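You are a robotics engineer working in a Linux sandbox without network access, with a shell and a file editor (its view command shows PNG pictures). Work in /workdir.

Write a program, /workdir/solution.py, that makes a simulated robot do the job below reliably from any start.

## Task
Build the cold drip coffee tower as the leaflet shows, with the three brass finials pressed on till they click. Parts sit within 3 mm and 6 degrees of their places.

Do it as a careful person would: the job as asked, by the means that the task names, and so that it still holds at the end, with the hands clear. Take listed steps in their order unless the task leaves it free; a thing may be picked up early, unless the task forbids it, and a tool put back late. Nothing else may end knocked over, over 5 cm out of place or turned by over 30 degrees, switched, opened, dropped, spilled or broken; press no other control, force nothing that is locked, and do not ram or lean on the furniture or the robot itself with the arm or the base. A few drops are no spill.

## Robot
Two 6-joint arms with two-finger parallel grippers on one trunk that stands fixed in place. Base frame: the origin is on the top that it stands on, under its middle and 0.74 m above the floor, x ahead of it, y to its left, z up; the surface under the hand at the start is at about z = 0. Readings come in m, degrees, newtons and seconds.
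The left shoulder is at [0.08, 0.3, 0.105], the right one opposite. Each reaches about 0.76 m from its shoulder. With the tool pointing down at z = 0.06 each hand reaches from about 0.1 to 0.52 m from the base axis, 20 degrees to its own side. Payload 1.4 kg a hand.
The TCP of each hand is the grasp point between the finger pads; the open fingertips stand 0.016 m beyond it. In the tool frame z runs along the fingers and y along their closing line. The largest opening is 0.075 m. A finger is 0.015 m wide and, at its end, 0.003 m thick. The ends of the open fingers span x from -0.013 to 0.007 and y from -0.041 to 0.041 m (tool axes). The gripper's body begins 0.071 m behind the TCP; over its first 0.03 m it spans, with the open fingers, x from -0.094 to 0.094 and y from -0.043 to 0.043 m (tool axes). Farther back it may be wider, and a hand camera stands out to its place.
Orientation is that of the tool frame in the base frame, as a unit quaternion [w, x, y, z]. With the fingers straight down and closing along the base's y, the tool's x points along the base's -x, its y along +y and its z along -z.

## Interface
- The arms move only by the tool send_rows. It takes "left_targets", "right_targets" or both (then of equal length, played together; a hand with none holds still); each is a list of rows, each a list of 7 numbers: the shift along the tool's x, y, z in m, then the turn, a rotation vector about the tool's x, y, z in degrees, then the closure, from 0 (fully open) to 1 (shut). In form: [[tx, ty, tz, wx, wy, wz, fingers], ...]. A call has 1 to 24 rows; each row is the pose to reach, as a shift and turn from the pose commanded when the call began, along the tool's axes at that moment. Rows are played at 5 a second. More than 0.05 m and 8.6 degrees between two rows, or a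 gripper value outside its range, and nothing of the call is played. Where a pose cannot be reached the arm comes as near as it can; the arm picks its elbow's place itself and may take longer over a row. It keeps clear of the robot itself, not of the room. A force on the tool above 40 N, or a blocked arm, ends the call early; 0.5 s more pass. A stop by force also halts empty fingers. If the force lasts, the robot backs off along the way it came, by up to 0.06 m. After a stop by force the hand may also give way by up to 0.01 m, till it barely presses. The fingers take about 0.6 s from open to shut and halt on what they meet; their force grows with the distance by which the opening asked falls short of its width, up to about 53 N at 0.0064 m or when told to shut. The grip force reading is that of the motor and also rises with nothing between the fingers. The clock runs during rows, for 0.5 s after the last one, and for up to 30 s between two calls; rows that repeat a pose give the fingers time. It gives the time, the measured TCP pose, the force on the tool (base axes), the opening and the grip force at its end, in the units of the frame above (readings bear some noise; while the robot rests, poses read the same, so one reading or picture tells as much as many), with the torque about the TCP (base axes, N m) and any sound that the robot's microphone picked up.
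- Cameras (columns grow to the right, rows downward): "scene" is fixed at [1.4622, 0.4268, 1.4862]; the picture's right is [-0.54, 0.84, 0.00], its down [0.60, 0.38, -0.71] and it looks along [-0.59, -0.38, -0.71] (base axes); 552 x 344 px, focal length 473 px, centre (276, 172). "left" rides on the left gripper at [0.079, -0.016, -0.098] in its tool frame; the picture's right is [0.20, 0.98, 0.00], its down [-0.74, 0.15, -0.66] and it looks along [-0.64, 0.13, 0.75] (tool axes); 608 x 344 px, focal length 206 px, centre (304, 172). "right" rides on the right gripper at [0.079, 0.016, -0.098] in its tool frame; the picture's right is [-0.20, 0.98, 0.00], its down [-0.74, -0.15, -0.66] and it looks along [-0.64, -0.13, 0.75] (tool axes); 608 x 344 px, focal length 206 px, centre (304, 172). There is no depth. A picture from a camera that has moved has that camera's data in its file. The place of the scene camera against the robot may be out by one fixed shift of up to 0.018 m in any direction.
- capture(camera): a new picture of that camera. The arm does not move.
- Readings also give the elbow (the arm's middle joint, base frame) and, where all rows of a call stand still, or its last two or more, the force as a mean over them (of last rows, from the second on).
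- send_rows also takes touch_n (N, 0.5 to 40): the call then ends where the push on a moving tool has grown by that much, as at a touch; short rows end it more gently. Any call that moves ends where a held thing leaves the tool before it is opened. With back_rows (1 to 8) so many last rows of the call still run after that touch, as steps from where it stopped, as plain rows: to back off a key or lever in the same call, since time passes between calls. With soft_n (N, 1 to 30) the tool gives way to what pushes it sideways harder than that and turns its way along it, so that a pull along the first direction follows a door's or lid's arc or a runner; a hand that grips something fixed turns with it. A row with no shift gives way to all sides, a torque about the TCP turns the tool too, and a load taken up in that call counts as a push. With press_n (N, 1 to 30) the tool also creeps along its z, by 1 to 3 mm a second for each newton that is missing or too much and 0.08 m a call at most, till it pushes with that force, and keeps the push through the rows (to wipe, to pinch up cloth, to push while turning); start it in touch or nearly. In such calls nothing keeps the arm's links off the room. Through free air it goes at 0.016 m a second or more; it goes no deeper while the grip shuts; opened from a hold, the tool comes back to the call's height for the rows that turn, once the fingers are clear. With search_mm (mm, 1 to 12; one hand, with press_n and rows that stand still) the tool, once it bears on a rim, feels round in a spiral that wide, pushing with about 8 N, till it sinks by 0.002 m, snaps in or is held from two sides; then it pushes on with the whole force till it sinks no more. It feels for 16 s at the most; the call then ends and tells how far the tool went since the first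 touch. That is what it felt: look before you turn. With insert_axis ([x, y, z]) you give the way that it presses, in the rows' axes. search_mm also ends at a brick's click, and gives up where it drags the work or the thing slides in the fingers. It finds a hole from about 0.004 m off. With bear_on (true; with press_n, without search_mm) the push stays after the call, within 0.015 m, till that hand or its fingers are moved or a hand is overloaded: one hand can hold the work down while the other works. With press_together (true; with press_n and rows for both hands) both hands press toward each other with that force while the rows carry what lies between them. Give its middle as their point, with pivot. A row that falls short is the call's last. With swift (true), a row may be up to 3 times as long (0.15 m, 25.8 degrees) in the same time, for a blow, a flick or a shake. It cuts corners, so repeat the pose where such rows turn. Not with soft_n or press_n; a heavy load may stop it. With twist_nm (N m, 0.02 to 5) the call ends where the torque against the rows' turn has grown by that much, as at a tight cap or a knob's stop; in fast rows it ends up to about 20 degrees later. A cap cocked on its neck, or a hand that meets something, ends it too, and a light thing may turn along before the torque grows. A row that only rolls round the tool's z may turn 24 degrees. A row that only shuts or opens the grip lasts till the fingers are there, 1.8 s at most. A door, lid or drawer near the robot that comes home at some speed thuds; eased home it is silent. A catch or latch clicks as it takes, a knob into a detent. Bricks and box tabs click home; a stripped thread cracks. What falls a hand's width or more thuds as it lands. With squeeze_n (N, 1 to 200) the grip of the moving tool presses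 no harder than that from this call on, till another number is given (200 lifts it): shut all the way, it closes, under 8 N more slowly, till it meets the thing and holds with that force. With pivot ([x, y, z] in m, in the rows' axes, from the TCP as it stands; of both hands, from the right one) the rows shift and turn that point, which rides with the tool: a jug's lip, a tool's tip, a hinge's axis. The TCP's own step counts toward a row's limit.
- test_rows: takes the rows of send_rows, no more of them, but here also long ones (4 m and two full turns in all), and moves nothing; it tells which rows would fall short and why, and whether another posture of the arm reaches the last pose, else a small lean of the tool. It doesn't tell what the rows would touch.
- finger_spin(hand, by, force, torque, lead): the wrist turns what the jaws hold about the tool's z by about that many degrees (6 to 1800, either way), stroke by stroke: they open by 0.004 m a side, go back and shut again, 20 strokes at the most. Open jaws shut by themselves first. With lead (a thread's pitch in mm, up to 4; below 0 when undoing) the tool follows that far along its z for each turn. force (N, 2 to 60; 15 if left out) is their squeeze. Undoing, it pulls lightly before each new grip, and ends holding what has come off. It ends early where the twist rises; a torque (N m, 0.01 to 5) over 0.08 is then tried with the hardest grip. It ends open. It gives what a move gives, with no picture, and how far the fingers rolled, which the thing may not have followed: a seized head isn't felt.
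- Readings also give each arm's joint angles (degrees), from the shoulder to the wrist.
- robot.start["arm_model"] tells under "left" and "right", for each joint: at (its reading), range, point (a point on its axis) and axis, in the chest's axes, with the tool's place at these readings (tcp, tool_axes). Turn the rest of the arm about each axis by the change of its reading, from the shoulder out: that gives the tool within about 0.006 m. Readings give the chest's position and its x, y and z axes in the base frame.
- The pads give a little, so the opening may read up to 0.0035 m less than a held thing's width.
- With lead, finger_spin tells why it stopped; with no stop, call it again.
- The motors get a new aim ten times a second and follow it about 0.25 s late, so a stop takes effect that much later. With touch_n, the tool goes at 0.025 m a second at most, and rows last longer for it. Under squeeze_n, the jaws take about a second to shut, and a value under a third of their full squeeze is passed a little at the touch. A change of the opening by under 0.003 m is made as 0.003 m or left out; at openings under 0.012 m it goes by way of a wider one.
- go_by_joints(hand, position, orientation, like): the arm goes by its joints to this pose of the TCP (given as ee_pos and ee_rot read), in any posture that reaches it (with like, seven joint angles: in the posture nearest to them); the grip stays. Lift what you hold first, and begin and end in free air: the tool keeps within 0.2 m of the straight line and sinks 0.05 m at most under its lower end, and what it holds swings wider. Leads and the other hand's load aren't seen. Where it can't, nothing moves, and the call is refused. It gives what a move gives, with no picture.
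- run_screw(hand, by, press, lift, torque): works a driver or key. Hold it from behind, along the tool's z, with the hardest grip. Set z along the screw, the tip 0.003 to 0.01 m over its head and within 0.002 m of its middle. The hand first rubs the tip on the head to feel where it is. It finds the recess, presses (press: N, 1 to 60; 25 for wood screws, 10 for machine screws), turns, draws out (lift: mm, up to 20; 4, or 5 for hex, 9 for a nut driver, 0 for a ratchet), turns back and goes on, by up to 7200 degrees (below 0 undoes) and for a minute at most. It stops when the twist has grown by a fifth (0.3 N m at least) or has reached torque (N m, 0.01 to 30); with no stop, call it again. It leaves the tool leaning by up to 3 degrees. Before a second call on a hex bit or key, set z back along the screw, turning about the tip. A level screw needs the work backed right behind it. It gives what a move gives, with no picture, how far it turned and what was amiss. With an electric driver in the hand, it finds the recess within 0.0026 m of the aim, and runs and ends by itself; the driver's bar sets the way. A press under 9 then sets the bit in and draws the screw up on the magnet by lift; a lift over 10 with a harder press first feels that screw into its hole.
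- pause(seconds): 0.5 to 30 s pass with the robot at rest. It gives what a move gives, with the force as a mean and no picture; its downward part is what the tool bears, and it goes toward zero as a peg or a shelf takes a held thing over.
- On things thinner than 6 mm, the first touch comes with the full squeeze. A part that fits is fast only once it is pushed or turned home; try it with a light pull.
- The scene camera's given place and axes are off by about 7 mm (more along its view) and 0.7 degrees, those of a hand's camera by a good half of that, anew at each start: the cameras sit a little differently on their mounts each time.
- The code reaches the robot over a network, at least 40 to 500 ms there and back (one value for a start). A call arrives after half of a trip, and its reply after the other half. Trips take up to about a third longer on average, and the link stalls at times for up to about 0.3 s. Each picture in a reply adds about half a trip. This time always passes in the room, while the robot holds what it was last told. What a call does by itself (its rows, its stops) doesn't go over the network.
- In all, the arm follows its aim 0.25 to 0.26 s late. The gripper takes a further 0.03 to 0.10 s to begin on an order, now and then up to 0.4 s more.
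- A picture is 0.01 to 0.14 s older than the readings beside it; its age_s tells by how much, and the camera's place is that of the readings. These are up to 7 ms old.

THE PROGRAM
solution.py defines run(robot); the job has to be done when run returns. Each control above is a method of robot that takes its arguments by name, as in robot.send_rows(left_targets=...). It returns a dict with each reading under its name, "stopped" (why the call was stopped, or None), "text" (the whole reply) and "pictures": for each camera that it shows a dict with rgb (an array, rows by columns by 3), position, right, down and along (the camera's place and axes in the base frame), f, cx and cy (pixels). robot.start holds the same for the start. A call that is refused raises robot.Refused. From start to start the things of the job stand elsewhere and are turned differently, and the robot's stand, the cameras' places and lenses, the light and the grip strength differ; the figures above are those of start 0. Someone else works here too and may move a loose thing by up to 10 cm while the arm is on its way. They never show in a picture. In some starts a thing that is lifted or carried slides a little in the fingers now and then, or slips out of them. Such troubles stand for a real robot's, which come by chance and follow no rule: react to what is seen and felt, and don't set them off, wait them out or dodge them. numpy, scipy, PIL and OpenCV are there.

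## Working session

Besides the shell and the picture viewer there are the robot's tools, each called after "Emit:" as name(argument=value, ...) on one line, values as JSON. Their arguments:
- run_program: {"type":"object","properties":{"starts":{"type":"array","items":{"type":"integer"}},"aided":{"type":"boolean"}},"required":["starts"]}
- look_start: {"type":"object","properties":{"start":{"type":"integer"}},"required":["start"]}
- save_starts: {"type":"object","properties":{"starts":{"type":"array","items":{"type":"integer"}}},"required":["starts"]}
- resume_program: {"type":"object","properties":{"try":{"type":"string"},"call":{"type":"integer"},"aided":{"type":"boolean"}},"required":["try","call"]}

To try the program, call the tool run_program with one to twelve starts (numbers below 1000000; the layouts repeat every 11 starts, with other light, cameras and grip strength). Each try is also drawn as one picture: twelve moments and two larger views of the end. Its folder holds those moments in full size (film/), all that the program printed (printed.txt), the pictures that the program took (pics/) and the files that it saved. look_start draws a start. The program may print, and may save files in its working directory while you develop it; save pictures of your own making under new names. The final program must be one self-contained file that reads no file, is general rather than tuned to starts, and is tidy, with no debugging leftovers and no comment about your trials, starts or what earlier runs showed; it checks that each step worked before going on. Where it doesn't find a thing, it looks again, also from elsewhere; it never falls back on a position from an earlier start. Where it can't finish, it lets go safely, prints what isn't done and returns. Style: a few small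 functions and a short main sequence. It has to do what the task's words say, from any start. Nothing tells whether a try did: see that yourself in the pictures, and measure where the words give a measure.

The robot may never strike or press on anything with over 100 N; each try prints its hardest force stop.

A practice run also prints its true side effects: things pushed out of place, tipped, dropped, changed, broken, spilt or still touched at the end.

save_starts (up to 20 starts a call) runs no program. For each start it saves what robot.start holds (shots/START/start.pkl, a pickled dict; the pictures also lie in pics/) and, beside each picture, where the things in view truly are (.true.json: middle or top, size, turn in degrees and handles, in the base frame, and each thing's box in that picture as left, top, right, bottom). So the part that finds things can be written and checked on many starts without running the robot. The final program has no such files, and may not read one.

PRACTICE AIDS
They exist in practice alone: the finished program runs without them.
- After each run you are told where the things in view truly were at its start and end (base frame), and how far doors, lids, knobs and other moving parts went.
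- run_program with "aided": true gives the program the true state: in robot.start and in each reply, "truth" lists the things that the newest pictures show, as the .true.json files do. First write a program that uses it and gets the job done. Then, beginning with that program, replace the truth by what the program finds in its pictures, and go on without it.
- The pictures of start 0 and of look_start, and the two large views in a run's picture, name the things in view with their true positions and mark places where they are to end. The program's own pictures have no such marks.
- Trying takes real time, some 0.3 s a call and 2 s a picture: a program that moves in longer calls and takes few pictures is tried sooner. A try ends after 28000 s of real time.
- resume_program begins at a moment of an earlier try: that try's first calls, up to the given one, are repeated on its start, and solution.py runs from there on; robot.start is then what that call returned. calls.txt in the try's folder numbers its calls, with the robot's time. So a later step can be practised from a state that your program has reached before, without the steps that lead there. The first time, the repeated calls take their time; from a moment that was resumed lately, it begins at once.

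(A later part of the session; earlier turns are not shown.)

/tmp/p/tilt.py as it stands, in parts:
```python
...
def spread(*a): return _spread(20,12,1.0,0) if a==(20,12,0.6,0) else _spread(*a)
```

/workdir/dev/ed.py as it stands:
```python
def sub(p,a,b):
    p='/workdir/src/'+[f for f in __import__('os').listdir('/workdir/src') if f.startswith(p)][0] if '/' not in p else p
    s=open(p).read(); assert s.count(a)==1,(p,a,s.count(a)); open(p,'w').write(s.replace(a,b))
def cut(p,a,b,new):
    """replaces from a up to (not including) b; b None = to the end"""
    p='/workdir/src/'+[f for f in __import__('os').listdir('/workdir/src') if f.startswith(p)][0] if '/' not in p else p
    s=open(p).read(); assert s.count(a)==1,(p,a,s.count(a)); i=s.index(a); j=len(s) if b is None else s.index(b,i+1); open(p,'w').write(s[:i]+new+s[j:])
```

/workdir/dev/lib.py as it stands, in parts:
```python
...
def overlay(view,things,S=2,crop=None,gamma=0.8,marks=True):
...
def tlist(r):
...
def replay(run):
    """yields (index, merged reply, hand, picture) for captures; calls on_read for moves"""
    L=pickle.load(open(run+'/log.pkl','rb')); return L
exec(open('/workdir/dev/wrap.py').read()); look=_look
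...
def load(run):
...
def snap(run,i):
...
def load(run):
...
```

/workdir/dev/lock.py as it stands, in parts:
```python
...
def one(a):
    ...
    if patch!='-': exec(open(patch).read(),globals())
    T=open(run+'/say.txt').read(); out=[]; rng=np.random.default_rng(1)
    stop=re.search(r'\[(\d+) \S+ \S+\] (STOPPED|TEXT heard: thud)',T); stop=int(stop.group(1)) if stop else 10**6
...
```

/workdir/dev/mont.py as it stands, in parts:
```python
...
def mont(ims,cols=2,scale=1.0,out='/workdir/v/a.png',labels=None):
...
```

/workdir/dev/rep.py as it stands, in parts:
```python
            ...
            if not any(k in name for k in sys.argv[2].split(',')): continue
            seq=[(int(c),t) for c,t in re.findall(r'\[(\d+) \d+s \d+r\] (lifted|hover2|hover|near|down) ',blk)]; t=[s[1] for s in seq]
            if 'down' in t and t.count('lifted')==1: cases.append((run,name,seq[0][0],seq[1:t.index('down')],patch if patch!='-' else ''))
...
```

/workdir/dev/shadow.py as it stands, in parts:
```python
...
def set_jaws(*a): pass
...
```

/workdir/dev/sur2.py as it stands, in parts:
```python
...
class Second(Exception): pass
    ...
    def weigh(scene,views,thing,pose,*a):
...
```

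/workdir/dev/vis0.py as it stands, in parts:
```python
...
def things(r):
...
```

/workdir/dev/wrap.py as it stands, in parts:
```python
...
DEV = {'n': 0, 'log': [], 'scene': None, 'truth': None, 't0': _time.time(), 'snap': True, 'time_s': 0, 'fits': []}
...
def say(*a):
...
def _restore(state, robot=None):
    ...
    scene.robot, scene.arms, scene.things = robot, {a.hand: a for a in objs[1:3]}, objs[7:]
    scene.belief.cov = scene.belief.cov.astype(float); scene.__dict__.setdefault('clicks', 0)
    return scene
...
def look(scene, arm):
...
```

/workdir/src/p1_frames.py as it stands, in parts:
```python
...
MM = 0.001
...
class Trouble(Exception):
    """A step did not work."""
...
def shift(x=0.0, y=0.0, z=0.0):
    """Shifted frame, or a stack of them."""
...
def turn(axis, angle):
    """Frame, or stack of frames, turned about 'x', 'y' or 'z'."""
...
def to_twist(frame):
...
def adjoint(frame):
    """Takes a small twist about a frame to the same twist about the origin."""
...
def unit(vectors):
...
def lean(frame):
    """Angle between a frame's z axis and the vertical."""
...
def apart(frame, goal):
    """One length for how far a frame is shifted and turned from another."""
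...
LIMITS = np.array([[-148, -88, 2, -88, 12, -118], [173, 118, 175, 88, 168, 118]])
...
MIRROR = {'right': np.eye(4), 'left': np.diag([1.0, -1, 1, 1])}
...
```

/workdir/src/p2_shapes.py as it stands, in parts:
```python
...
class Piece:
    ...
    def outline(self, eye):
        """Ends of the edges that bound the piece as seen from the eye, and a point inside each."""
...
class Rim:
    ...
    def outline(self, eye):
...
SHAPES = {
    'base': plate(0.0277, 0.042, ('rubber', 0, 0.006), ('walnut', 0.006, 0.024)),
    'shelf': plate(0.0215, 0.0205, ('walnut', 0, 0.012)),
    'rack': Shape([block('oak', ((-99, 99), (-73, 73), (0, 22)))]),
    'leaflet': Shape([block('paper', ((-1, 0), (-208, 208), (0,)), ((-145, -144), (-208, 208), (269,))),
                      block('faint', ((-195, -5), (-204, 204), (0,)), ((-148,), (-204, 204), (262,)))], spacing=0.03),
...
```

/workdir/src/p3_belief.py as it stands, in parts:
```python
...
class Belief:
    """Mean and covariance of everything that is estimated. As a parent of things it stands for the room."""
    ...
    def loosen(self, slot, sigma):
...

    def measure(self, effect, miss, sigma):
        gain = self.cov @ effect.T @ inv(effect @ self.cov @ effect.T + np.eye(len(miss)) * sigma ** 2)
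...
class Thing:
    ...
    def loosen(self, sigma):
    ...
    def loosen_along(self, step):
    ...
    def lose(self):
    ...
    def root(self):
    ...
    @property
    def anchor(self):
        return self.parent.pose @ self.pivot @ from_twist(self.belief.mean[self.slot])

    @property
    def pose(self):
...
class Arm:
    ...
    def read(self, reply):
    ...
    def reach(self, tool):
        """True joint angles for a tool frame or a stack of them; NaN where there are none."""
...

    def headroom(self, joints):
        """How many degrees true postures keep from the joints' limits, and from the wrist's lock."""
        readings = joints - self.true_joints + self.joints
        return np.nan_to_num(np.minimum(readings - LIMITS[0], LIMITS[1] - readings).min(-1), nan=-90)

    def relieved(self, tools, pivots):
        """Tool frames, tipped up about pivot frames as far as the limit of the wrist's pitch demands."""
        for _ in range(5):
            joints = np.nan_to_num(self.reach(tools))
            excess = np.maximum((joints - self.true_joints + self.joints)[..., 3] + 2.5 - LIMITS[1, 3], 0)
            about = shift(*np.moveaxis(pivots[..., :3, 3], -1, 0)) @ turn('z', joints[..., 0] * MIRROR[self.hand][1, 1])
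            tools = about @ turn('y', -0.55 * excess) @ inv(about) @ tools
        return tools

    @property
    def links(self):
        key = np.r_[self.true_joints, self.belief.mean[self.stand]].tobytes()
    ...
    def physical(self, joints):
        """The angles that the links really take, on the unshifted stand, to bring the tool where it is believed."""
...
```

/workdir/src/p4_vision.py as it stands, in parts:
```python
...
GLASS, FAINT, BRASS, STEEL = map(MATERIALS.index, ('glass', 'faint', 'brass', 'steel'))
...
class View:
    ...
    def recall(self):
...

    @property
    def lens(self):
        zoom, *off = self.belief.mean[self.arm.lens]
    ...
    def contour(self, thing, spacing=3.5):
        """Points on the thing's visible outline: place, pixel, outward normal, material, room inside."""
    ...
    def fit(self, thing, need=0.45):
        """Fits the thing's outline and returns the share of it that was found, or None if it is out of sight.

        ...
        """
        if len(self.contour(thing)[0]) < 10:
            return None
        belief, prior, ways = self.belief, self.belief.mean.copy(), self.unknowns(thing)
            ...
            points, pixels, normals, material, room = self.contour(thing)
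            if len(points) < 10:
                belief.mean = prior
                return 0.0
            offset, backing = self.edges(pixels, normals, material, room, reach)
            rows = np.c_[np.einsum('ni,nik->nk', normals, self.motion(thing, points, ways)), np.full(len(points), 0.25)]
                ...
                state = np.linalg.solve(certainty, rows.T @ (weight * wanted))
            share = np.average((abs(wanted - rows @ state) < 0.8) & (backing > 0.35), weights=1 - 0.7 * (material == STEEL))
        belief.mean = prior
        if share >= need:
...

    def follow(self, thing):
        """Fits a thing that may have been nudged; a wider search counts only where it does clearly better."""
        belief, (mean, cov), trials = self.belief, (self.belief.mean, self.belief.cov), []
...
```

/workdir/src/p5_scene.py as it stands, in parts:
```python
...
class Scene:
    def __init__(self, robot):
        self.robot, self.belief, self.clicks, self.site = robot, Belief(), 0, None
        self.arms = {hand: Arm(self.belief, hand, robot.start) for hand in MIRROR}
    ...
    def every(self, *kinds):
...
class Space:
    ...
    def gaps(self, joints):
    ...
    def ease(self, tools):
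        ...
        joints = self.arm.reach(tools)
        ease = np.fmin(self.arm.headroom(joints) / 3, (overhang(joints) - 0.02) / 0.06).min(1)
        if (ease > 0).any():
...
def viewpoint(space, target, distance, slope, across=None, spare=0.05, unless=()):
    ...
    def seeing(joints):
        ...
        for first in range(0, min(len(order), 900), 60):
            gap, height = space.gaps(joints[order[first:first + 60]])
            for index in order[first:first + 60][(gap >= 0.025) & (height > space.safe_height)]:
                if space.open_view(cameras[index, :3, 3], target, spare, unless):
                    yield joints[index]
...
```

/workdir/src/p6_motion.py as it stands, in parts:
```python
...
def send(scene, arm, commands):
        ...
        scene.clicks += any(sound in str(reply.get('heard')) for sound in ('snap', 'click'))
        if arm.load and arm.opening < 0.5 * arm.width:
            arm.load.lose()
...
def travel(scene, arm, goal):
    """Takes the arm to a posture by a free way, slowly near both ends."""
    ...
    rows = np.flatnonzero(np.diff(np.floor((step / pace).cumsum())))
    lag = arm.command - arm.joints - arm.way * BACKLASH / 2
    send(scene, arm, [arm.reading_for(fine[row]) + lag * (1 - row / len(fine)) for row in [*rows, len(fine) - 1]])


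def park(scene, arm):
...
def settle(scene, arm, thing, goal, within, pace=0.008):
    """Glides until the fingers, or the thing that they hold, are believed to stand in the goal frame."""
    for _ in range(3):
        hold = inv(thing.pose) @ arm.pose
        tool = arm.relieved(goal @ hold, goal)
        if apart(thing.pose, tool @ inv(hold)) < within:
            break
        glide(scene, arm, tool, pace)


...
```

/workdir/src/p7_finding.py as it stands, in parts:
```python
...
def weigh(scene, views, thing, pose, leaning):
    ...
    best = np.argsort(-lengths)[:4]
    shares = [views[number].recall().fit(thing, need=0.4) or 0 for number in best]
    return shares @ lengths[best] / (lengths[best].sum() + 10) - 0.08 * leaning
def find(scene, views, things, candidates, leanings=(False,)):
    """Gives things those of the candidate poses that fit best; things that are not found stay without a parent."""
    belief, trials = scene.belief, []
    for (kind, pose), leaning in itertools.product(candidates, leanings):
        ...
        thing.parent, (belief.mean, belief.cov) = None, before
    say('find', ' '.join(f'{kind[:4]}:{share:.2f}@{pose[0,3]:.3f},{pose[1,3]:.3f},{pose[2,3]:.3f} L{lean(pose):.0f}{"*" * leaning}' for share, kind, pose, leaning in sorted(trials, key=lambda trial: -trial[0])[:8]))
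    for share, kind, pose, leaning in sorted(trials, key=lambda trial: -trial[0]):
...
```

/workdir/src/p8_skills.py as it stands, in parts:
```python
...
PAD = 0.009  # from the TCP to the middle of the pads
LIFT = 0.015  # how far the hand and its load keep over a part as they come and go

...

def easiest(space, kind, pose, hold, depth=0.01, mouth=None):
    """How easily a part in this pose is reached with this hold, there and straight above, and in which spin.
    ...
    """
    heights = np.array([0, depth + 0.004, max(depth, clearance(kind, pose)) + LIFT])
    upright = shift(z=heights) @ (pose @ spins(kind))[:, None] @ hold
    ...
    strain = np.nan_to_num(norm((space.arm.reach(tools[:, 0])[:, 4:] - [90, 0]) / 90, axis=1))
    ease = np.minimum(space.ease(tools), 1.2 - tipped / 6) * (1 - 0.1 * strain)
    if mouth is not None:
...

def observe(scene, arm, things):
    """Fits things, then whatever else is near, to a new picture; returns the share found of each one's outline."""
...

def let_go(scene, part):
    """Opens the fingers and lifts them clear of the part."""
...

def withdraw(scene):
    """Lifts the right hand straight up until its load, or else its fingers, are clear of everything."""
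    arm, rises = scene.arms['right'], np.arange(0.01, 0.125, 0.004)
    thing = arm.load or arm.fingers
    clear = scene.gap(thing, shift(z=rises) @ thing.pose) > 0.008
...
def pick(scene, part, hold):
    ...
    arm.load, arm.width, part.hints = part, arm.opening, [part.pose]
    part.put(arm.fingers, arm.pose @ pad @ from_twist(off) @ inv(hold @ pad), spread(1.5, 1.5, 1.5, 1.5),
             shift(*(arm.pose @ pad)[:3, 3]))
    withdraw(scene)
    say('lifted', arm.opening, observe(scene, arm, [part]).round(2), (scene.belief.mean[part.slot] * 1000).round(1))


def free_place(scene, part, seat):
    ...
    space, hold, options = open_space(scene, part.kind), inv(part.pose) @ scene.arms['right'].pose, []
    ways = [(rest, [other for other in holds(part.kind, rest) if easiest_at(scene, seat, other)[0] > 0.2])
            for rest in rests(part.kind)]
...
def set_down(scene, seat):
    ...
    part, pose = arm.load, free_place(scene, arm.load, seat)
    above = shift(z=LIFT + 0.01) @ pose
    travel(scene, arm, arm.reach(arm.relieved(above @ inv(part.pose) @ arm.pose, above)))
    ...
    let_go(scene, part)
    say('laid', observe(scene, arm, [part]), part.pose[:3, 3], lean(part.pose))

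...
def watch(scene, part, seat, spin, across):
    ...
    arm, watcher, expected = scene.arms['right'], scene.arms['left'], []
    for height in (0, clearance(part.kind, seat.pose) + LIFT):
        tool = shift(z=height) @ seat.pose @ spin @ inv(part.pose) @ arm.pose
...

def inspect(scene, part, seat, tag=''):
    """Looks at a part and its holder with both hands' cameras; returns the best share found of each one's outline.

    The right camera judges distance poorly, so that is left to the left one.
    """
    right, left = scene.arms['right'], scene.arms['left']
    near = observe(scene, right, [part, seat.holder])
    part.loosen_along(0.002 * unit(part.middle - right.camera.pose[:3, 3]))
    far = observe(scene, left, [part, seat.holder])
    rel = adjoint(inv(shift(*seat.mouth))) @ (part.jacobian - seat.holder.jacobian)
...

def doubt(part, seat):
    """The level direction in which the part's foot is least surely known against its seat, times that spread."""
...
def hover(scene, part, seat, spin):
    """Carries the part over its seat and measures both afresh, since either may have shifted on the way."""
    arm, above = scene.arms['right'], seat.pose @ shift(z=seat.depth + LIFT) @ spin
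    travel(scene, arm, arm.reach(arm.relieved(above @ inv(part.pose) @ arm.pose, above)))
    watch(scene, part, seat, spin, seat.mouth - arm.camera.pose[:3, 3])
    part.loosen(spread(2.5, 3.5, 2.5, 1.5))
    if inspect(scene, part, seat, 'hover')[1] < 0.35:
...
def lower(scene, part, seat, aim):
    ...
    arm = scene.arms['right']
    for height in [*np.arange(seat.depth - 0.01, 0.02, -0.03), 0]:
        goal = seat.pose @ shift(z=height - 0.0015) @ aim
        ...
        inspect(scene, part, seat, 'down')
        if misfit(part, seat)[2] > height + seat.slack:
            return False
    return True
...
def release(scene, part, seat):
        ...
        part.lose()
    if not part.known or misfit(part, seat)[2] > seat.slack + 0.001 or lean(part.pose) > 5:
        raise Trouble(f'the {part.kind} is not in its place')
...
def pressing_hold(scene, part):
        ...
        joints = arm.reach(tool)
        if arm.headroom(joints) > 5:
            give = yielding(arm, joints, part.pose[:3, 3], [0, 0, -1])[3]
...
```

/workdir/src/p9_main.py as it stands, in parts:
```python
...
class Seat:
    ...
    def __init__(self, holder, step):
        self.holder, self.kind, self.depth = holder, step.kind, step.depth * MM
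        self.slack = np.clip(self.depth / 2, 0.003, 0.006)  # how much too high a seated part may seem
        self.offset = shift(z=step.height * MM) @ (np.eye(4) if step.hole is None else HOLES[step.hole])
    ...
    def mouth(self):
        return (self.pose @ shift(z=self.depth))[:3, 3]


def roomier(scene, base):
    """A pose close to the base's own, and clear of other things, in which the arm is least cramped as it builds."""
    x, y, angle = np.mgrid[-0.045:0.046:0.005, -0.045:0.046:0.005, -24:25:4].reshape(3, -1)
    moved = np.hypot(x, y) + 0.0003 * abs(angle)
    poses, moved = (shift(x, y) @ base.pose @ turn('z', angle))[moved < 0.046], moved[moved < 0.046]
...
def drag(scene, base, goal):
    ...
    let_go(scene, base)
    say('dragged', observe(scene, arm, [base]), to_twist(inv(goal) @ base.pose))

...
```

View /workdir/v/a.png

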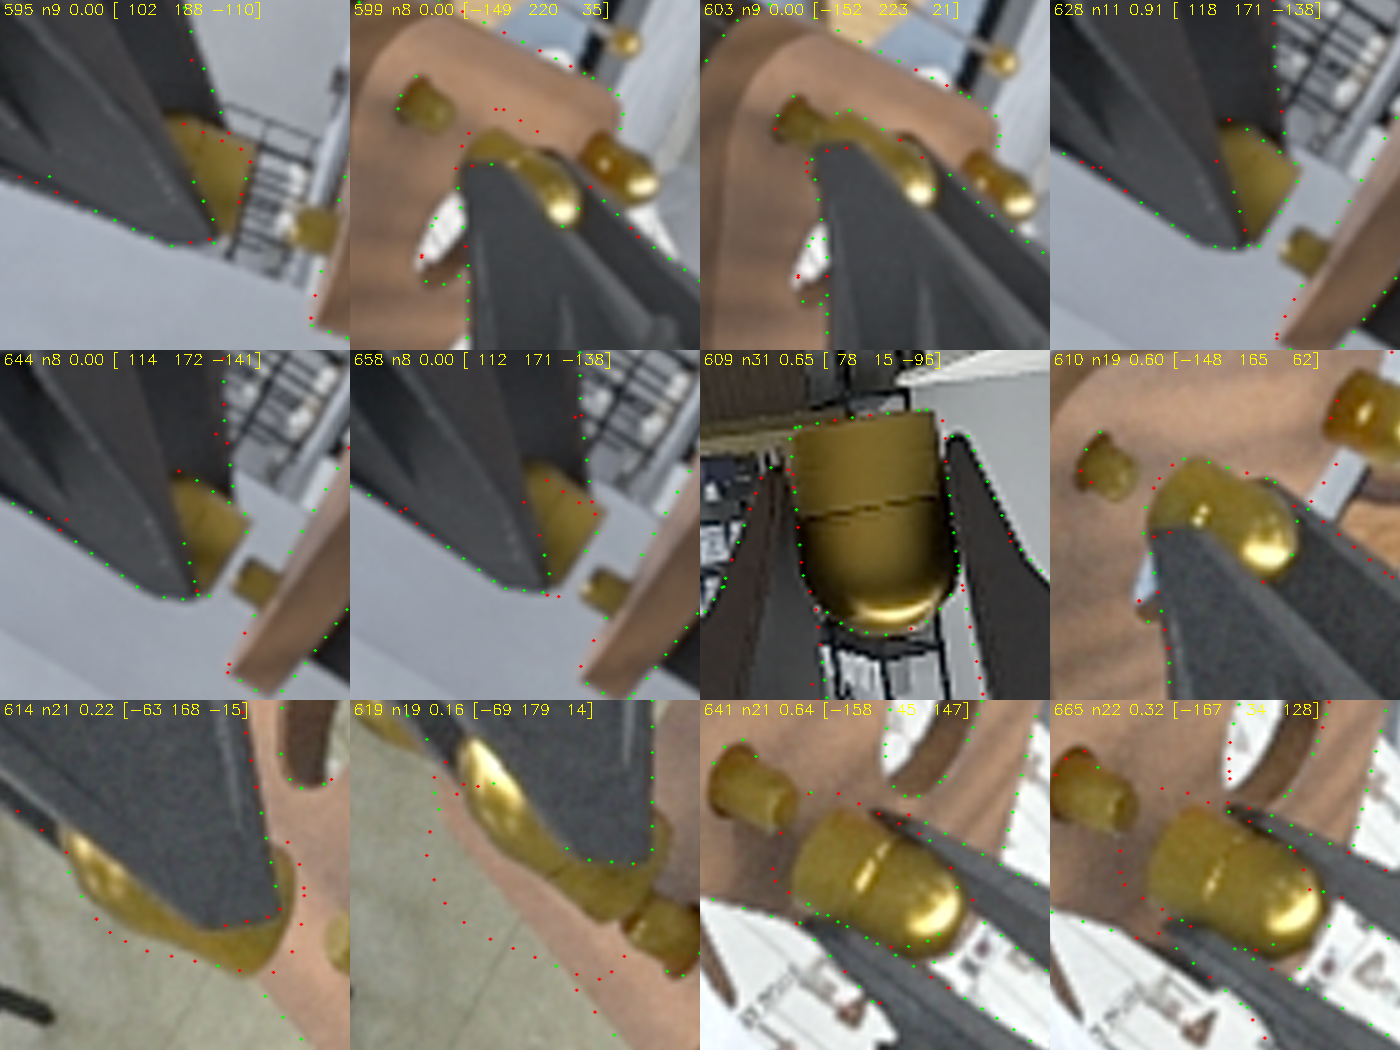

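```bash
cd /workdir; export OMP_NUM_THREADS=1 OPENBLAS_NUM_THREADS=1; cat > /tmp/q11.py <<'EOF'
exec(open('/workdir/dev/lib.py').read())
ims=[];lab=[]
for run,calls in [('024_start27',(494,499,513,535,538,539))]:
  for i in calls:
    v=snap('runs/'+run,i); sc=v.scene; R=sc.arms['right']; ts=sc.every('shelf')+sc.every('dark post'); v.fit(R.fingers); t=[x for x in sc.every('shelf') if not x.built][0]; sh=v.fit(t) or 0
    ims.append(overlay(v,ts+[R.fingers],1,None,0.7)); lab.append(f'{i} {v.arm.hand} {sh:.2f}')
mont(ims,2,1,labels=lab)
EOF
python3 /tmp/q11.py
```

```text
(no output)
```

View /workdir/v/a.png

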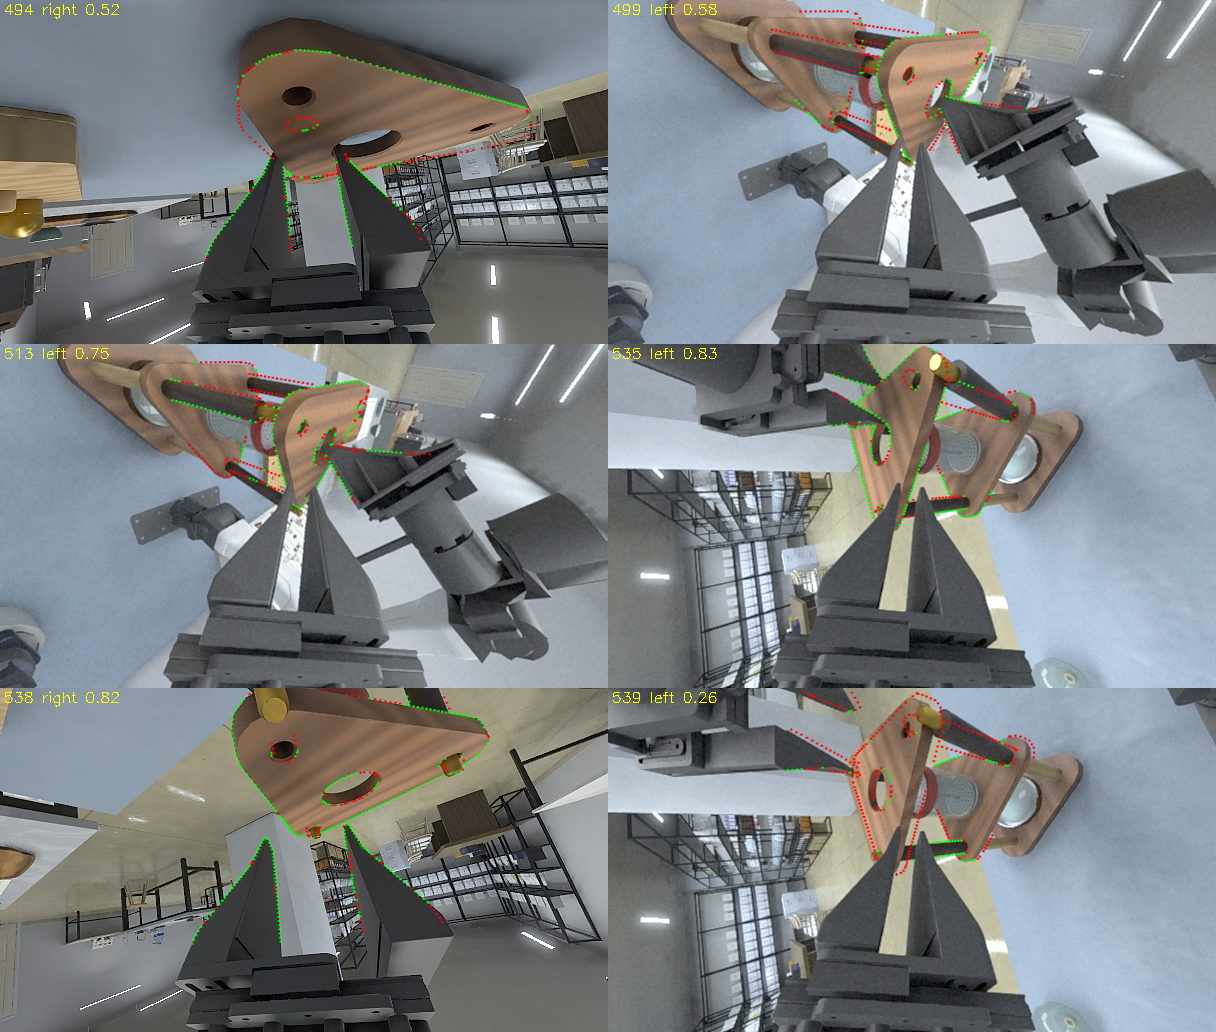

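```bash
cd /workdir; export OMP_NUM_THREADS=1 OPENBLAS_NUM_THREADS=1; cat > /tmp/q11.py <<'EOF'
exec(open('/workdir/dev/lib.py').read())
ims=[];lab=[]
for run,calls in [('024_start27',(512,515,526,516,527,532))]:
  for i in calls:
    v=snap('runs/'+run,i); sc=v.scene
    ims.append(overlay(v,[],1,(120,0,520,250),0.7)); lab.append(f'{i} {v.arm.hand}')
mont(ims,3,1,labels=lab)
L,files=load('runs/024_start27')
for i in (480,499,513,516,527,532,535,539,575):
    print(i,[(np.round(np.array(t['centre'])*1000).astype(int).tolist(),{k:v for k,v in t.items() if 'tilt' in k or 'lean' in k}) for t in tlist(L[i][2]) if t['name']=='dark post'])
EOF
python3 /tmp/q11.py
```

```text
480 [([333, -329, 230], {'tilt': 0}), ([314, -213, 230], {'tilt': 0}), ([223, -287, 230], {'tilt': 0})]
499 [([330, -329, 230], {'tilt': 0}), ([314, -213, 230], {'tilt': 0}), ([211, -283, 230], {'tilt': 8})]
513 [([327, -330, 230], {'tilt': 0}), ([313, -213, 230], {'tilt': 0}), ([207, -279, 231], {'tilt': 10})]
516 [([338, -331, 230], {'tilt': 5}), ([320, -213, 230], {'tilt': 4}), ([218, -281, 230], {'tilt': 6})]
527 [([328, -330, 230], {'tilt': 0}), ([311, -213, 230], {'tilt': 0}), ([208, -282, 231], {'tilt': 10})]
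532 [([327, -330, 230], {'tilt': 0}), ([310, -213, 230], {'tilt': 0}), ([206, -281, 231], {'tilt': 11})]
535 [([329, -328, 230], {'tilt': 2}), ([311, -212, 230], {'tilt': 1}), ([206, -278, 230], {'tilt': 11})]
539 [([338, -330, 230], {'tilt': 5}), ([317, -214, 230], {'tilt': 3}), ([214, -283, 231], {'tilt': 8})]
575 [([339, -329, 230], {'tilt': 5}), ([316, -213, 230], {'tilt': 2}), ([214, -284, 231], {'tilt': 8})]
```

View /workdir/v/a.png

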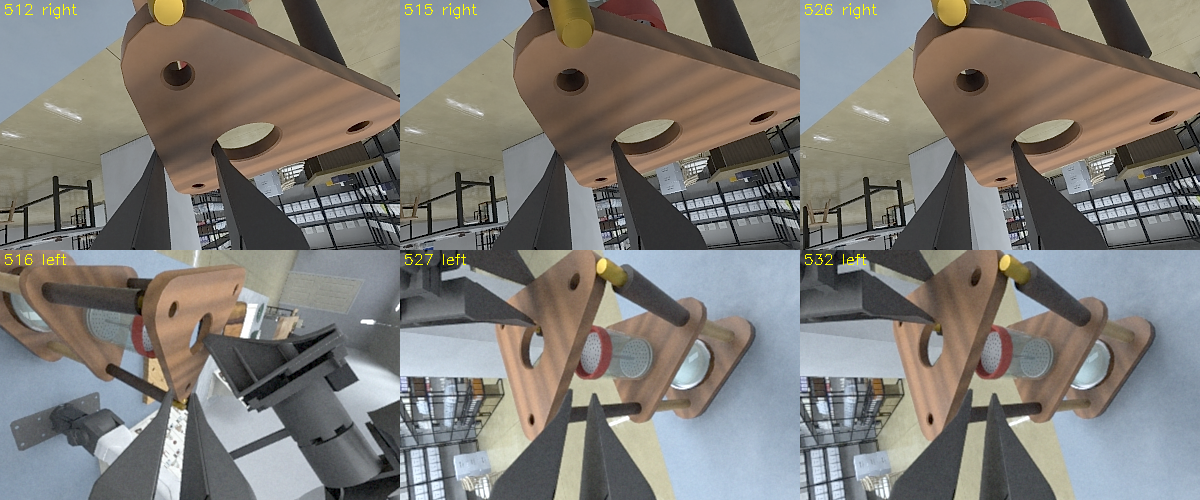

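```bash
cd /workdir; export OMP_NUM_THREADS=1 OPENBLAS_NUM_THREADS=1; cat > /tmp/q12.py <<'EOF'
exec(open('/workdir/dev/lib.py').read())
import re
for run in sorted(glob.glob('runs/02[124]*')):
    if not os.path.exists(run+'/log.pkl'): continue
    T=open(run+'/say.txt').read(); out=[]; allv=[]
    for blk in T.split('STEP ')[1:]:
        name=blk.split('\n')[0]; seq=[(int(c),t) for c,t in re.findall(r'\[(\d+) \d+s \d+r\] (lifted|hover2|hover|near|down) ',blk)]; t=[s[1] for s in seq]
        if 'down' not in t or 'lifted' not in t: continue
        k=t.index('down'); j=max(n for n in range(k) if t[n]=='lifted')
        try: a,b=[_restore(pickle.load(open(glob.glob(f'{run}/snap/{c:03d}_*.pkl')[0],'rb'))) for c in (seq[j][0],seq[k][0]-1)]
        except Exception as e: continue
        f=lambda s:inv(s.arms['right'].pose@shift(z=PAD))@s.arms['right'].load.pose
        if not a.arms['right'].load or not b.arms['right'].load: continue
        d=to_twist(f(b)@inv(f(a))); d=np.r_[d[:3]*1000,np.degrees(d[3:])]; allv.append(d)
        if abs(d[4])>4.5 or norm(d[:3])>4.5: out.append(f"{name} {d.round().astype(int)} op {1000*(b.arms['right'].opening-a.arms['right'].opening):.1f}")
    print(run[5:],len(allv),'slip' if 'slipped' in T else '','; '.join(out))
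EOF
python3 /tmp/q12.py | sed 's/  */ /g;s/\[ /[/g'
```

```text
021_start11 13 pale post 2 [-2 -2 4 -2 0 1] op 0.0
021_start13 16 
021_start18 0 
022_start22 20 finial 2 [3 0 3 0 0 0] op 0.0
022_start23 17 filter [-5 -1 1 0 0 1] op 0.0; dark post 3 [0 0 5 1 0 1] op 0.0
022_start25 20 
022_start26 0 
022_start27 3 
022_start28 6 
022_start29 6 
022_start30 10 
024_start13 20 
024_start23 19 
024_start25 20 
024_start26 20 pale post 1 [4 1 -4 2 -1 0] op 0.0; finial 3 [-1 0 1 2 5 0] op 0.0
024_start27 16 upper shelf [2 0 4 2 -18 2] op -1.8; finial 2 [-9 -1 15 -1 9 0] op 0.0
024_start28 20 slip funnel [1 0 4 -3 -19 3] op 0.0; upper shelf [1 0 1 -1 -5 -1] op -0.5; lid [-3 0 4 0 0 0] op 0.0
024_start29 20 finial 3 [6 0 6 4 2 -2] op 0.0; globe [-3 -1 4 -1 2 1] op 0.0
024_start30 20 finial 2 [0 0 1 -1 5 0] op 0.0
```

```bash
cd /workdir; export OMP_NUM_THREADS=1 OPENBLAS_NUM_THREADS=1; cat > /tmp/e2.py <<'EOF'
exec(open('/workdir/dev/ed.py').read())
# belief
sub('p3','''    def measure(self, effect, miss, sigma):''','''    @contextlib.contextmanager
    def trial(self):
        """What is learnt within is dropped afterwards."""
        mean, cov = self.mean.copy(), self.cov.copy()
        yield
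        self.mean, self.cov = mean, cov

    def measure(self, effect, miss, sigma):''')
sub('p3','''    def anchor(self):
''','''    def anchor(self):
        if self.parent is None:
            raise Trouble(f'the {self.kind} is lost')
''')
cut('p3','    def headroom(self, joints):','    @property\n    def links','''    def headroom(self, joints):
        """How many degrees each joint of true postures keeps from its limits, both as read and as it really stands."""
        readings, real = joints - self.true_joints + self.joints, self.physical(joints)
        room = [readings - LIMITS[0], LIMITS[1] - readings, real - LIMITS[0] + 2, LIMITS[1] + 2 - real]
        return np.nan_to_num(np.min(room, axis=0), nan=-90)

    def relieved(self, tools, pivots):
        """Tool frames, tipped up about pivot frames as far as the limit of the wrist's pitch demands."""
        for _ in range(5):
            joints = np.nan_to_num(self.reach(tools))
            excess = np.maximum(2.5 - self.headroom(joints)[..., 3], 0) * (joints[..., 3] > 0)
            about = shift(*np.moveaxis(pivots[..., :3, 3], -1, 0)) @ turn('z', joints[..., 0] * MIRROR[self.hand][1, 1])
            tools = about @ turn('y', -0.55 * excess) @ inv(about) @ tools
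        return tools

''')
# vision
cut('p4',"\n    def follow(self, thing):",None,'\n\n')
sub('p4','returns the share of it that was found, or None if it is out of sight.','returns the share of it that was found, or NaN if it is out of sight.')
sub('p4','''        if len(self.contour(thing)[0]) < 10:
            return None''','''        if len(self.contour(thing)[0]) < 5:
            return np.nan''')
sub('p4','''            if len(points) < 10:
                belief.mean = prior
                return 0.0
''','''            if len(points) < 4:
                share = 0.0
                break
''')
sub('p4',"""            share = np.average((abs(wanted - rows @ state) < 0.8) & (backing > 0.35), weights=1 - 0.7 * (material == STEEL))
""","""            found = (abs(wanted - rows @ state) < 0.8) & (backing > 0.35)
            share = np.average(found, weights=1 - 0.7 * (material == STEEL)) * min(len(found) / 10, 1)
""")
# scene
sub('p5','self.robot, self.belief, self.clicks, self.site = robot, Belief(), 0, None','self.robot, self.belief, self.site = robot, Belief(), None\n        self.clicks = self.knocks = 0')
sub('p5','ease = np.fmin(self.arm.headroom(joints) / 3,','ease = np.fmin(self.arm.headroom(joints).min(-1) / 2.5,')
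sub('p5','''            gap, height = space.gaps(joints[order[first:first + 60]])
            for index in order[first:first + 60][(gap >= 0.025) & (height > space.safe_height)]:
''','''            some = order[first:first + 60]
            gap, height = space.gaps(joints[some])
            for index in some[(gap >= 0.025) & (height > space.safe_height) & (arm.headroom(joints[some]).min(1) > 1)]:
''')
# motion
sub('p6','''        if arm.load and arm.opening < 0.5 * arm.width:''','''        scene.knocks += any(cause in str(reply['stopped']) for cause in ('blocked', 'force'))
        if arm.load and arm.opening < 0.5 * arm.width:''')
sub('p6','''    lag = arm.command - arm.joints - arm.way * BACKLASH / 2
''','''    lag = arm.command - arm.joints - arm.way * BACKLASH / 2
    scene.belief.loosen(arm.errors, 0.1 * np.r_[arm.FIXED, arm.PLAY])
    scene.belief.loosen(arm.stand, spread(1, 0.6, 0.06, 0.03))
''')
sub('p6','''are believed to stand in the goal frame."""
    for _ in range(3):
        hold = inv(thing.pose) @ arm.pose
        tool = arm.relieved(goal @ hold, goal)
        if apart(thing.pose, tool @ inv(hold)) < within:
            break
        glide(scene, arm, tool, pace)
''','''are believed to stand in the goal frame; returns the rest."""
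    for glides_left in (3, 2, 1, 0):
        hold = inv(thing.pose) @ arm.pose
        tool = arm.relieved(goal @ hold, goal)
        rest = apart(thing.pose, tool @ inv(hold))
        if rest < within or not glides_left:
            return rest
        glide(scene, arm, tool, pace)
''')
# finding
sub('p7',"shares = [views[number].recall().fit(thing, need=0.4) or 0 for number in best]","shares = np.nan_to_num([views[number].recall().fit(thing, need=0.4) for number in best])")
cut('p7',"    belief, trials = scene.belief, []","    say('find'",'''    trials = []
    for (kind, pose), leaning in itertools.product(candidates, leanings):
        thing = next(thing for thing in things if thing.kind == kind)
        with scene.belief.trial():
            share = weigh(scene, views, thing, pose, leaning)
            trials.append((share + 0.1 * (share > 0.42 and any(pose is hint for hint in thing.hints)), kind, thing.pose, leaning))
        thing.parent = None
''')
# skills
sub('p8','''def easiest(space''','''def hover_height(kind):
    """How far a part keeps over its seat's mouth until it is seen not to have slid askew."""
    return LIFT + 0.3 * SHAPES[kind].high[0]


def easiest(space''')
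sub('p8',"max(depth, clearance(kind, pose)) + LIFT])","max(depth + hover_height(kind), clearance(kind, pose) + LIFT)])")
sub('p8',"1.2 - tipped / 6)","1.2 - tipped / 5)")
cut('p8',"def observe(scene, arm, things):","def let_go",'''def slide_of(scene, views, part):
    """The twist by which the held part has clearly slid along the jaws' faces, or None."""
    trials, before = [], scene.belief.mean[part.slot].copy()
    for angle in (0, -8, 8, -17, 17, -26, 26):
        with scene.belief.trial():
            scene.belief.mean[part.slot][4] += np.radians(angle)
            part.loosen(SLIDE * bool(angle))
            shares = np.nan_to_num([view.fit(part, need=0.3) for view in views], nan=0.5)
            trials.append((shares.mean(), scene.belief.mean[part.slot] - before))
        if not angle and shares.min() > 0.68:
            break
    share, twist = max(trials, key=lambda trial: trial[0])
    say('slide?', np.round([trial[0] for trial in trials], 2), np.degrees(twist[4]).round(1)) if len(trials) > 1 else None
    return twist if share > max(trials[0][0] + 0.15, 0.55) else None


def observe(scene, things, hands=('right',), need=0.45):
    """Fits things, then whatever else is near, to new pictures; returns the best share found of each one's outline.

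    The right camera judges the distance of a part poorly, so that is left to the left one where it looks too.
    """
    right, views, shares = scene.arms['right'], [look(scene, scene.arms[hand]) for hand in hands], []
    for view in views:
        for arm in dict.fromkeys([view.arm, right]):
            view.fit(arm.fingers)
    slide = slide_of(scene, views, right.load) if right.load else None
    if slide is not None:
        scene.belief.mean[right.load.slot] += slide
        right.load.loosen(SLIDE)
        if abs(slide[4]) > np.radians(5):
            raise Trouble(f'the {right.load.kind} has slid in the fingers')
    for view in views:
        if view.arm is not right and len(view.contour(things[0])[0]) >= 5:
            things[0].loosen_along(0.002 * unit(things[0].middle - right.camera.pose[:3, 3]))
        shares.append([view.fit(thing, need) for thing in things])
        for other in scene.things:
            if other.known and other not in things and norm(other.pose[:3, 3] - things[0].pose[:3, 3]) < 0.22:
                view.fit(other, need=0.65)
    DEV['shares'] = np.array(shares)  # DEV
    return np.fmax.reduce(shares)


def take_hold(scene, part, hold):
    """Brings the open fingers down round a part, checking on the way that it is there, and shuts them."""
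    arm, grip, top = scene.arms['right'], GRIPS[part.kind], clearance(part.kind, part.pose)
    above = shift(z=top + LIFT) @ part.pose @ hold
    set_jaws(scene, arm, grip.opening * MM)
    travel(scene, arm, arm.reach(arm.relieved(above, above)))
    part.root.loosen(spread(5, 0, 0, 2.5) if part.root.kind == 'rack' else spread(2, 0, 0, 1))
    sure = 0.4 if part.hints or part.root.hints or part.kind == 'needle' else 0.52
    for heights, need in (((top + LIFT, top / 2 + 0.003), sure), ((top / 2, 0), 0.25)):
        part.loosen(spread(1.5 if part.root is part else 0.7, 0, 0, 0))
        shares = observe(scene, [*dict.fromkeys([part.root, part])], need=max(need, 0.4))
        say('pick', shares[::-1].round(2), (to_twist(inv(part.pose) @ arm.pose @ inv(hold)) * 1000).round(1))
        if shares[-1] < need or shares[0] < 0.35 and part.root.kind == 'rack':
            (part if shares[0] > 0.5 else part.root).lose()
            raise Trouble(f'the {part.kind} is not where it was')
        for height, within in zip(heights, (0.005, 0.0012 + heights[1] / 4)):
            if settle(scene, arm, arm.fingers, shift(z=height) @ part.pose @ hold, within) > within + 0.006:
                raise Trouble(f'the hand does not get to the {part.kind}')
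    set_jaws(scene, arm, 0)
    say('closed', arm.opening, (to_twist(inv(part.pose) @ arm.pose @ inv(hold)) * 1000).round(1))
    if abs(arm.opening - grip.width * MM) > min(0.005, grip.width * MM * 0.3 + 0.0025) or arm.opening < 0.0008:
        let_go(scene, part)
        part.lose()
        raise Trouble(f'the fingers have missed the {part.kind}')


''')
sub('p8',"LIFT = 0.015  #","SLIDE = np.r_[0.0025, 0, 0.0025, 0, 0.06, 0]  # the spread of a slide, in the tool's axes\nLIFT = 0.015  #")
sub('p8',"""spread(1.5, 1.5, 1.5, 1.5),
             shift(*(arm.pose @ pad)[:3, 3]))""","spread(1.5, 1.5, 1.5, 1.5), arm.pose @ pad)")
sub('p8',"observe(scene, arm, [part]).round(2), (scene","observe(scene, [part]).round(2), (scene")
sub('p8',"if easiest_at(scene, seat, other)[0] > 0.2])","if seat.holder.known and easiest_at(scene, seat, other)[0] > 0.2])")
sub('p8',"above = shift(z=LIFT + 0.01) @ pose","above = shift(z=hover_height(part.kind)) @ pose")
sub('p8',"    observe(scene, arm, [part])\n","    observe(scene, [part])\n")
sub('p8',"say('laid', observe(scene, arm, [part])","say('laid', observe(scene, [part])")
sub('p9',"observe(scene, arm, [base])","observe(scene, [base])")
cut('p8',"def inspect(","def doubt",'''def inspect(scene, part, seat, tag=''):
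    """Looks at a part and its holder with both hands' cameras; returns the share found of each one's outline."""
    shares, right = np.nan_to_num(observe(scene, [part, seat.holder], MIRROR)), scene.arms['right']
    rel = adjoint(inv(shift(*seat.mouth))) @ (part.jacobian - seat.holder.jacobian)
    say(tag, DEV['shares'][:, ::-1].ravel().round(2), (misfit(part, seat) * 1000).round(1), round(lean(inv(seat.pose) @ part.pose), 1), 'sd', (1000 * np.sqrt(np.diag(rel @ scene.belief.cov @ rel.T))[:3]).round(1), 'lag', (right.command - right.joints).round(1))
    return shares


''')
sub('p8',"for height in (0, clearance(part.kind, seat.pose) + LIFT):","for height in (0, max(clearance(part.kind, seat.pose) + LIFT, seat.depth + hover_height(part.kind))):")
sub('p8',"seat.pose @ shift(z=seat.depth + LIFT) @ spin","seat.pose @ shift(z=seat.depth + hover_height(part.kind)) @ spin")
sub('p8',"part.loosen(spread(2.5, 3.5, 2.5, 1.5))","part.loosen(spread(2.5, 2.5, 2, 2))")
sub('p8',"np.arange(seat.depth - 0.01, 0.02, -0.03)","np.arange(seat.depth - 0.011, 0.01, -0.03)")
sub('p8',"        if misfit(part, seat)[2] > height + seat.slack:\n","        if not seat.holds(part, height):\n")
sub('p8',"    if not part.known or misfit(part, seat)[2] > seat.slack + 0.001 or lean(part.pose) > 5:","    if not part.known or not seat.holds(part, 0.001) or lean(part.pose) > 5:")
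sub('p8',"if arm.headroom(joints) > 5:","if arm.headroom(joints).min() > 5:")
sub('p9','''        return (self.pose @ shift(z=self.depth))[:3, 3]
''','''        return (self.pose @ shift(z=self.depth))[:3, 3]

    def holds(self, part, height):
        """Whether a part is in the seat, and not beside it, down to about this height."""
        off = misfit(part, self)
        return off[2] < height + self.slack and norm(off[:2]) < 0.0042
''')
sub('p9',"np.clip(self.depth / 2, 0.003, 0.006)","np.clip(self.depth / 2, 0.003, 0.0055)")
sub('p9','''            withdraw(scene)
    return False''','''            withdraw(scene)
        if scene.knocks >= 3:
            break
    return False''')
EOF
python3 /tmp/e2.py; sed -i "s/scene.__dict__.setdefault('clicks', 0)/scene.__dict__.setdefault('clicks', 0); scene.__dict__.setdefault('knocks', 0)/" dev/wrap.py; grep -n "\.fit(" src/*.py | cut -c1-150; grep -h STOPPED runs/*/say.txt | sed 's/.*STOPPED//; s/row [0-9]*//' | sort | uniq -c | sort -rn | cut -c1-200
```

```text
src/p7_finding.py:105:    shares = np.nan_to_num([views[number].recall().fit(thing, need=0.4) for number in best])
src/p7_finding.py:150:            view.recall().fit(thing, need=0.6)
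src/p8_skills.py:106:            shares = np.nan_to_num([view.fit(part, need=0.3) for view in views], nan=0.5)
src/p8_skills.py:123:            view.fit(arm.fingers)
src/p8_skills.py:133:        shares.append([view.fit(thing, need) for thing in things])
src/p8_skills.py:136:                view.fit(other, need=0.65)
src/p9_main.py:146:        View(scene, arm, robot.start['pictures'][hand]).fit(arm.fingers)
      6  stopped in  (right hand): the arm was blocked (hand on something outside); the commanded pose is now the measured one
      4  stopped in  (right hand): the held thing left the tool; the commanded pose is now the measured one
      2  stopped in  (right hand): the arm was blocked; the commanded pose is now the measured one
      1  stopped in  (right hand): the arm was blocked (forearm on something outside); the commanded pose is now the measured one
```

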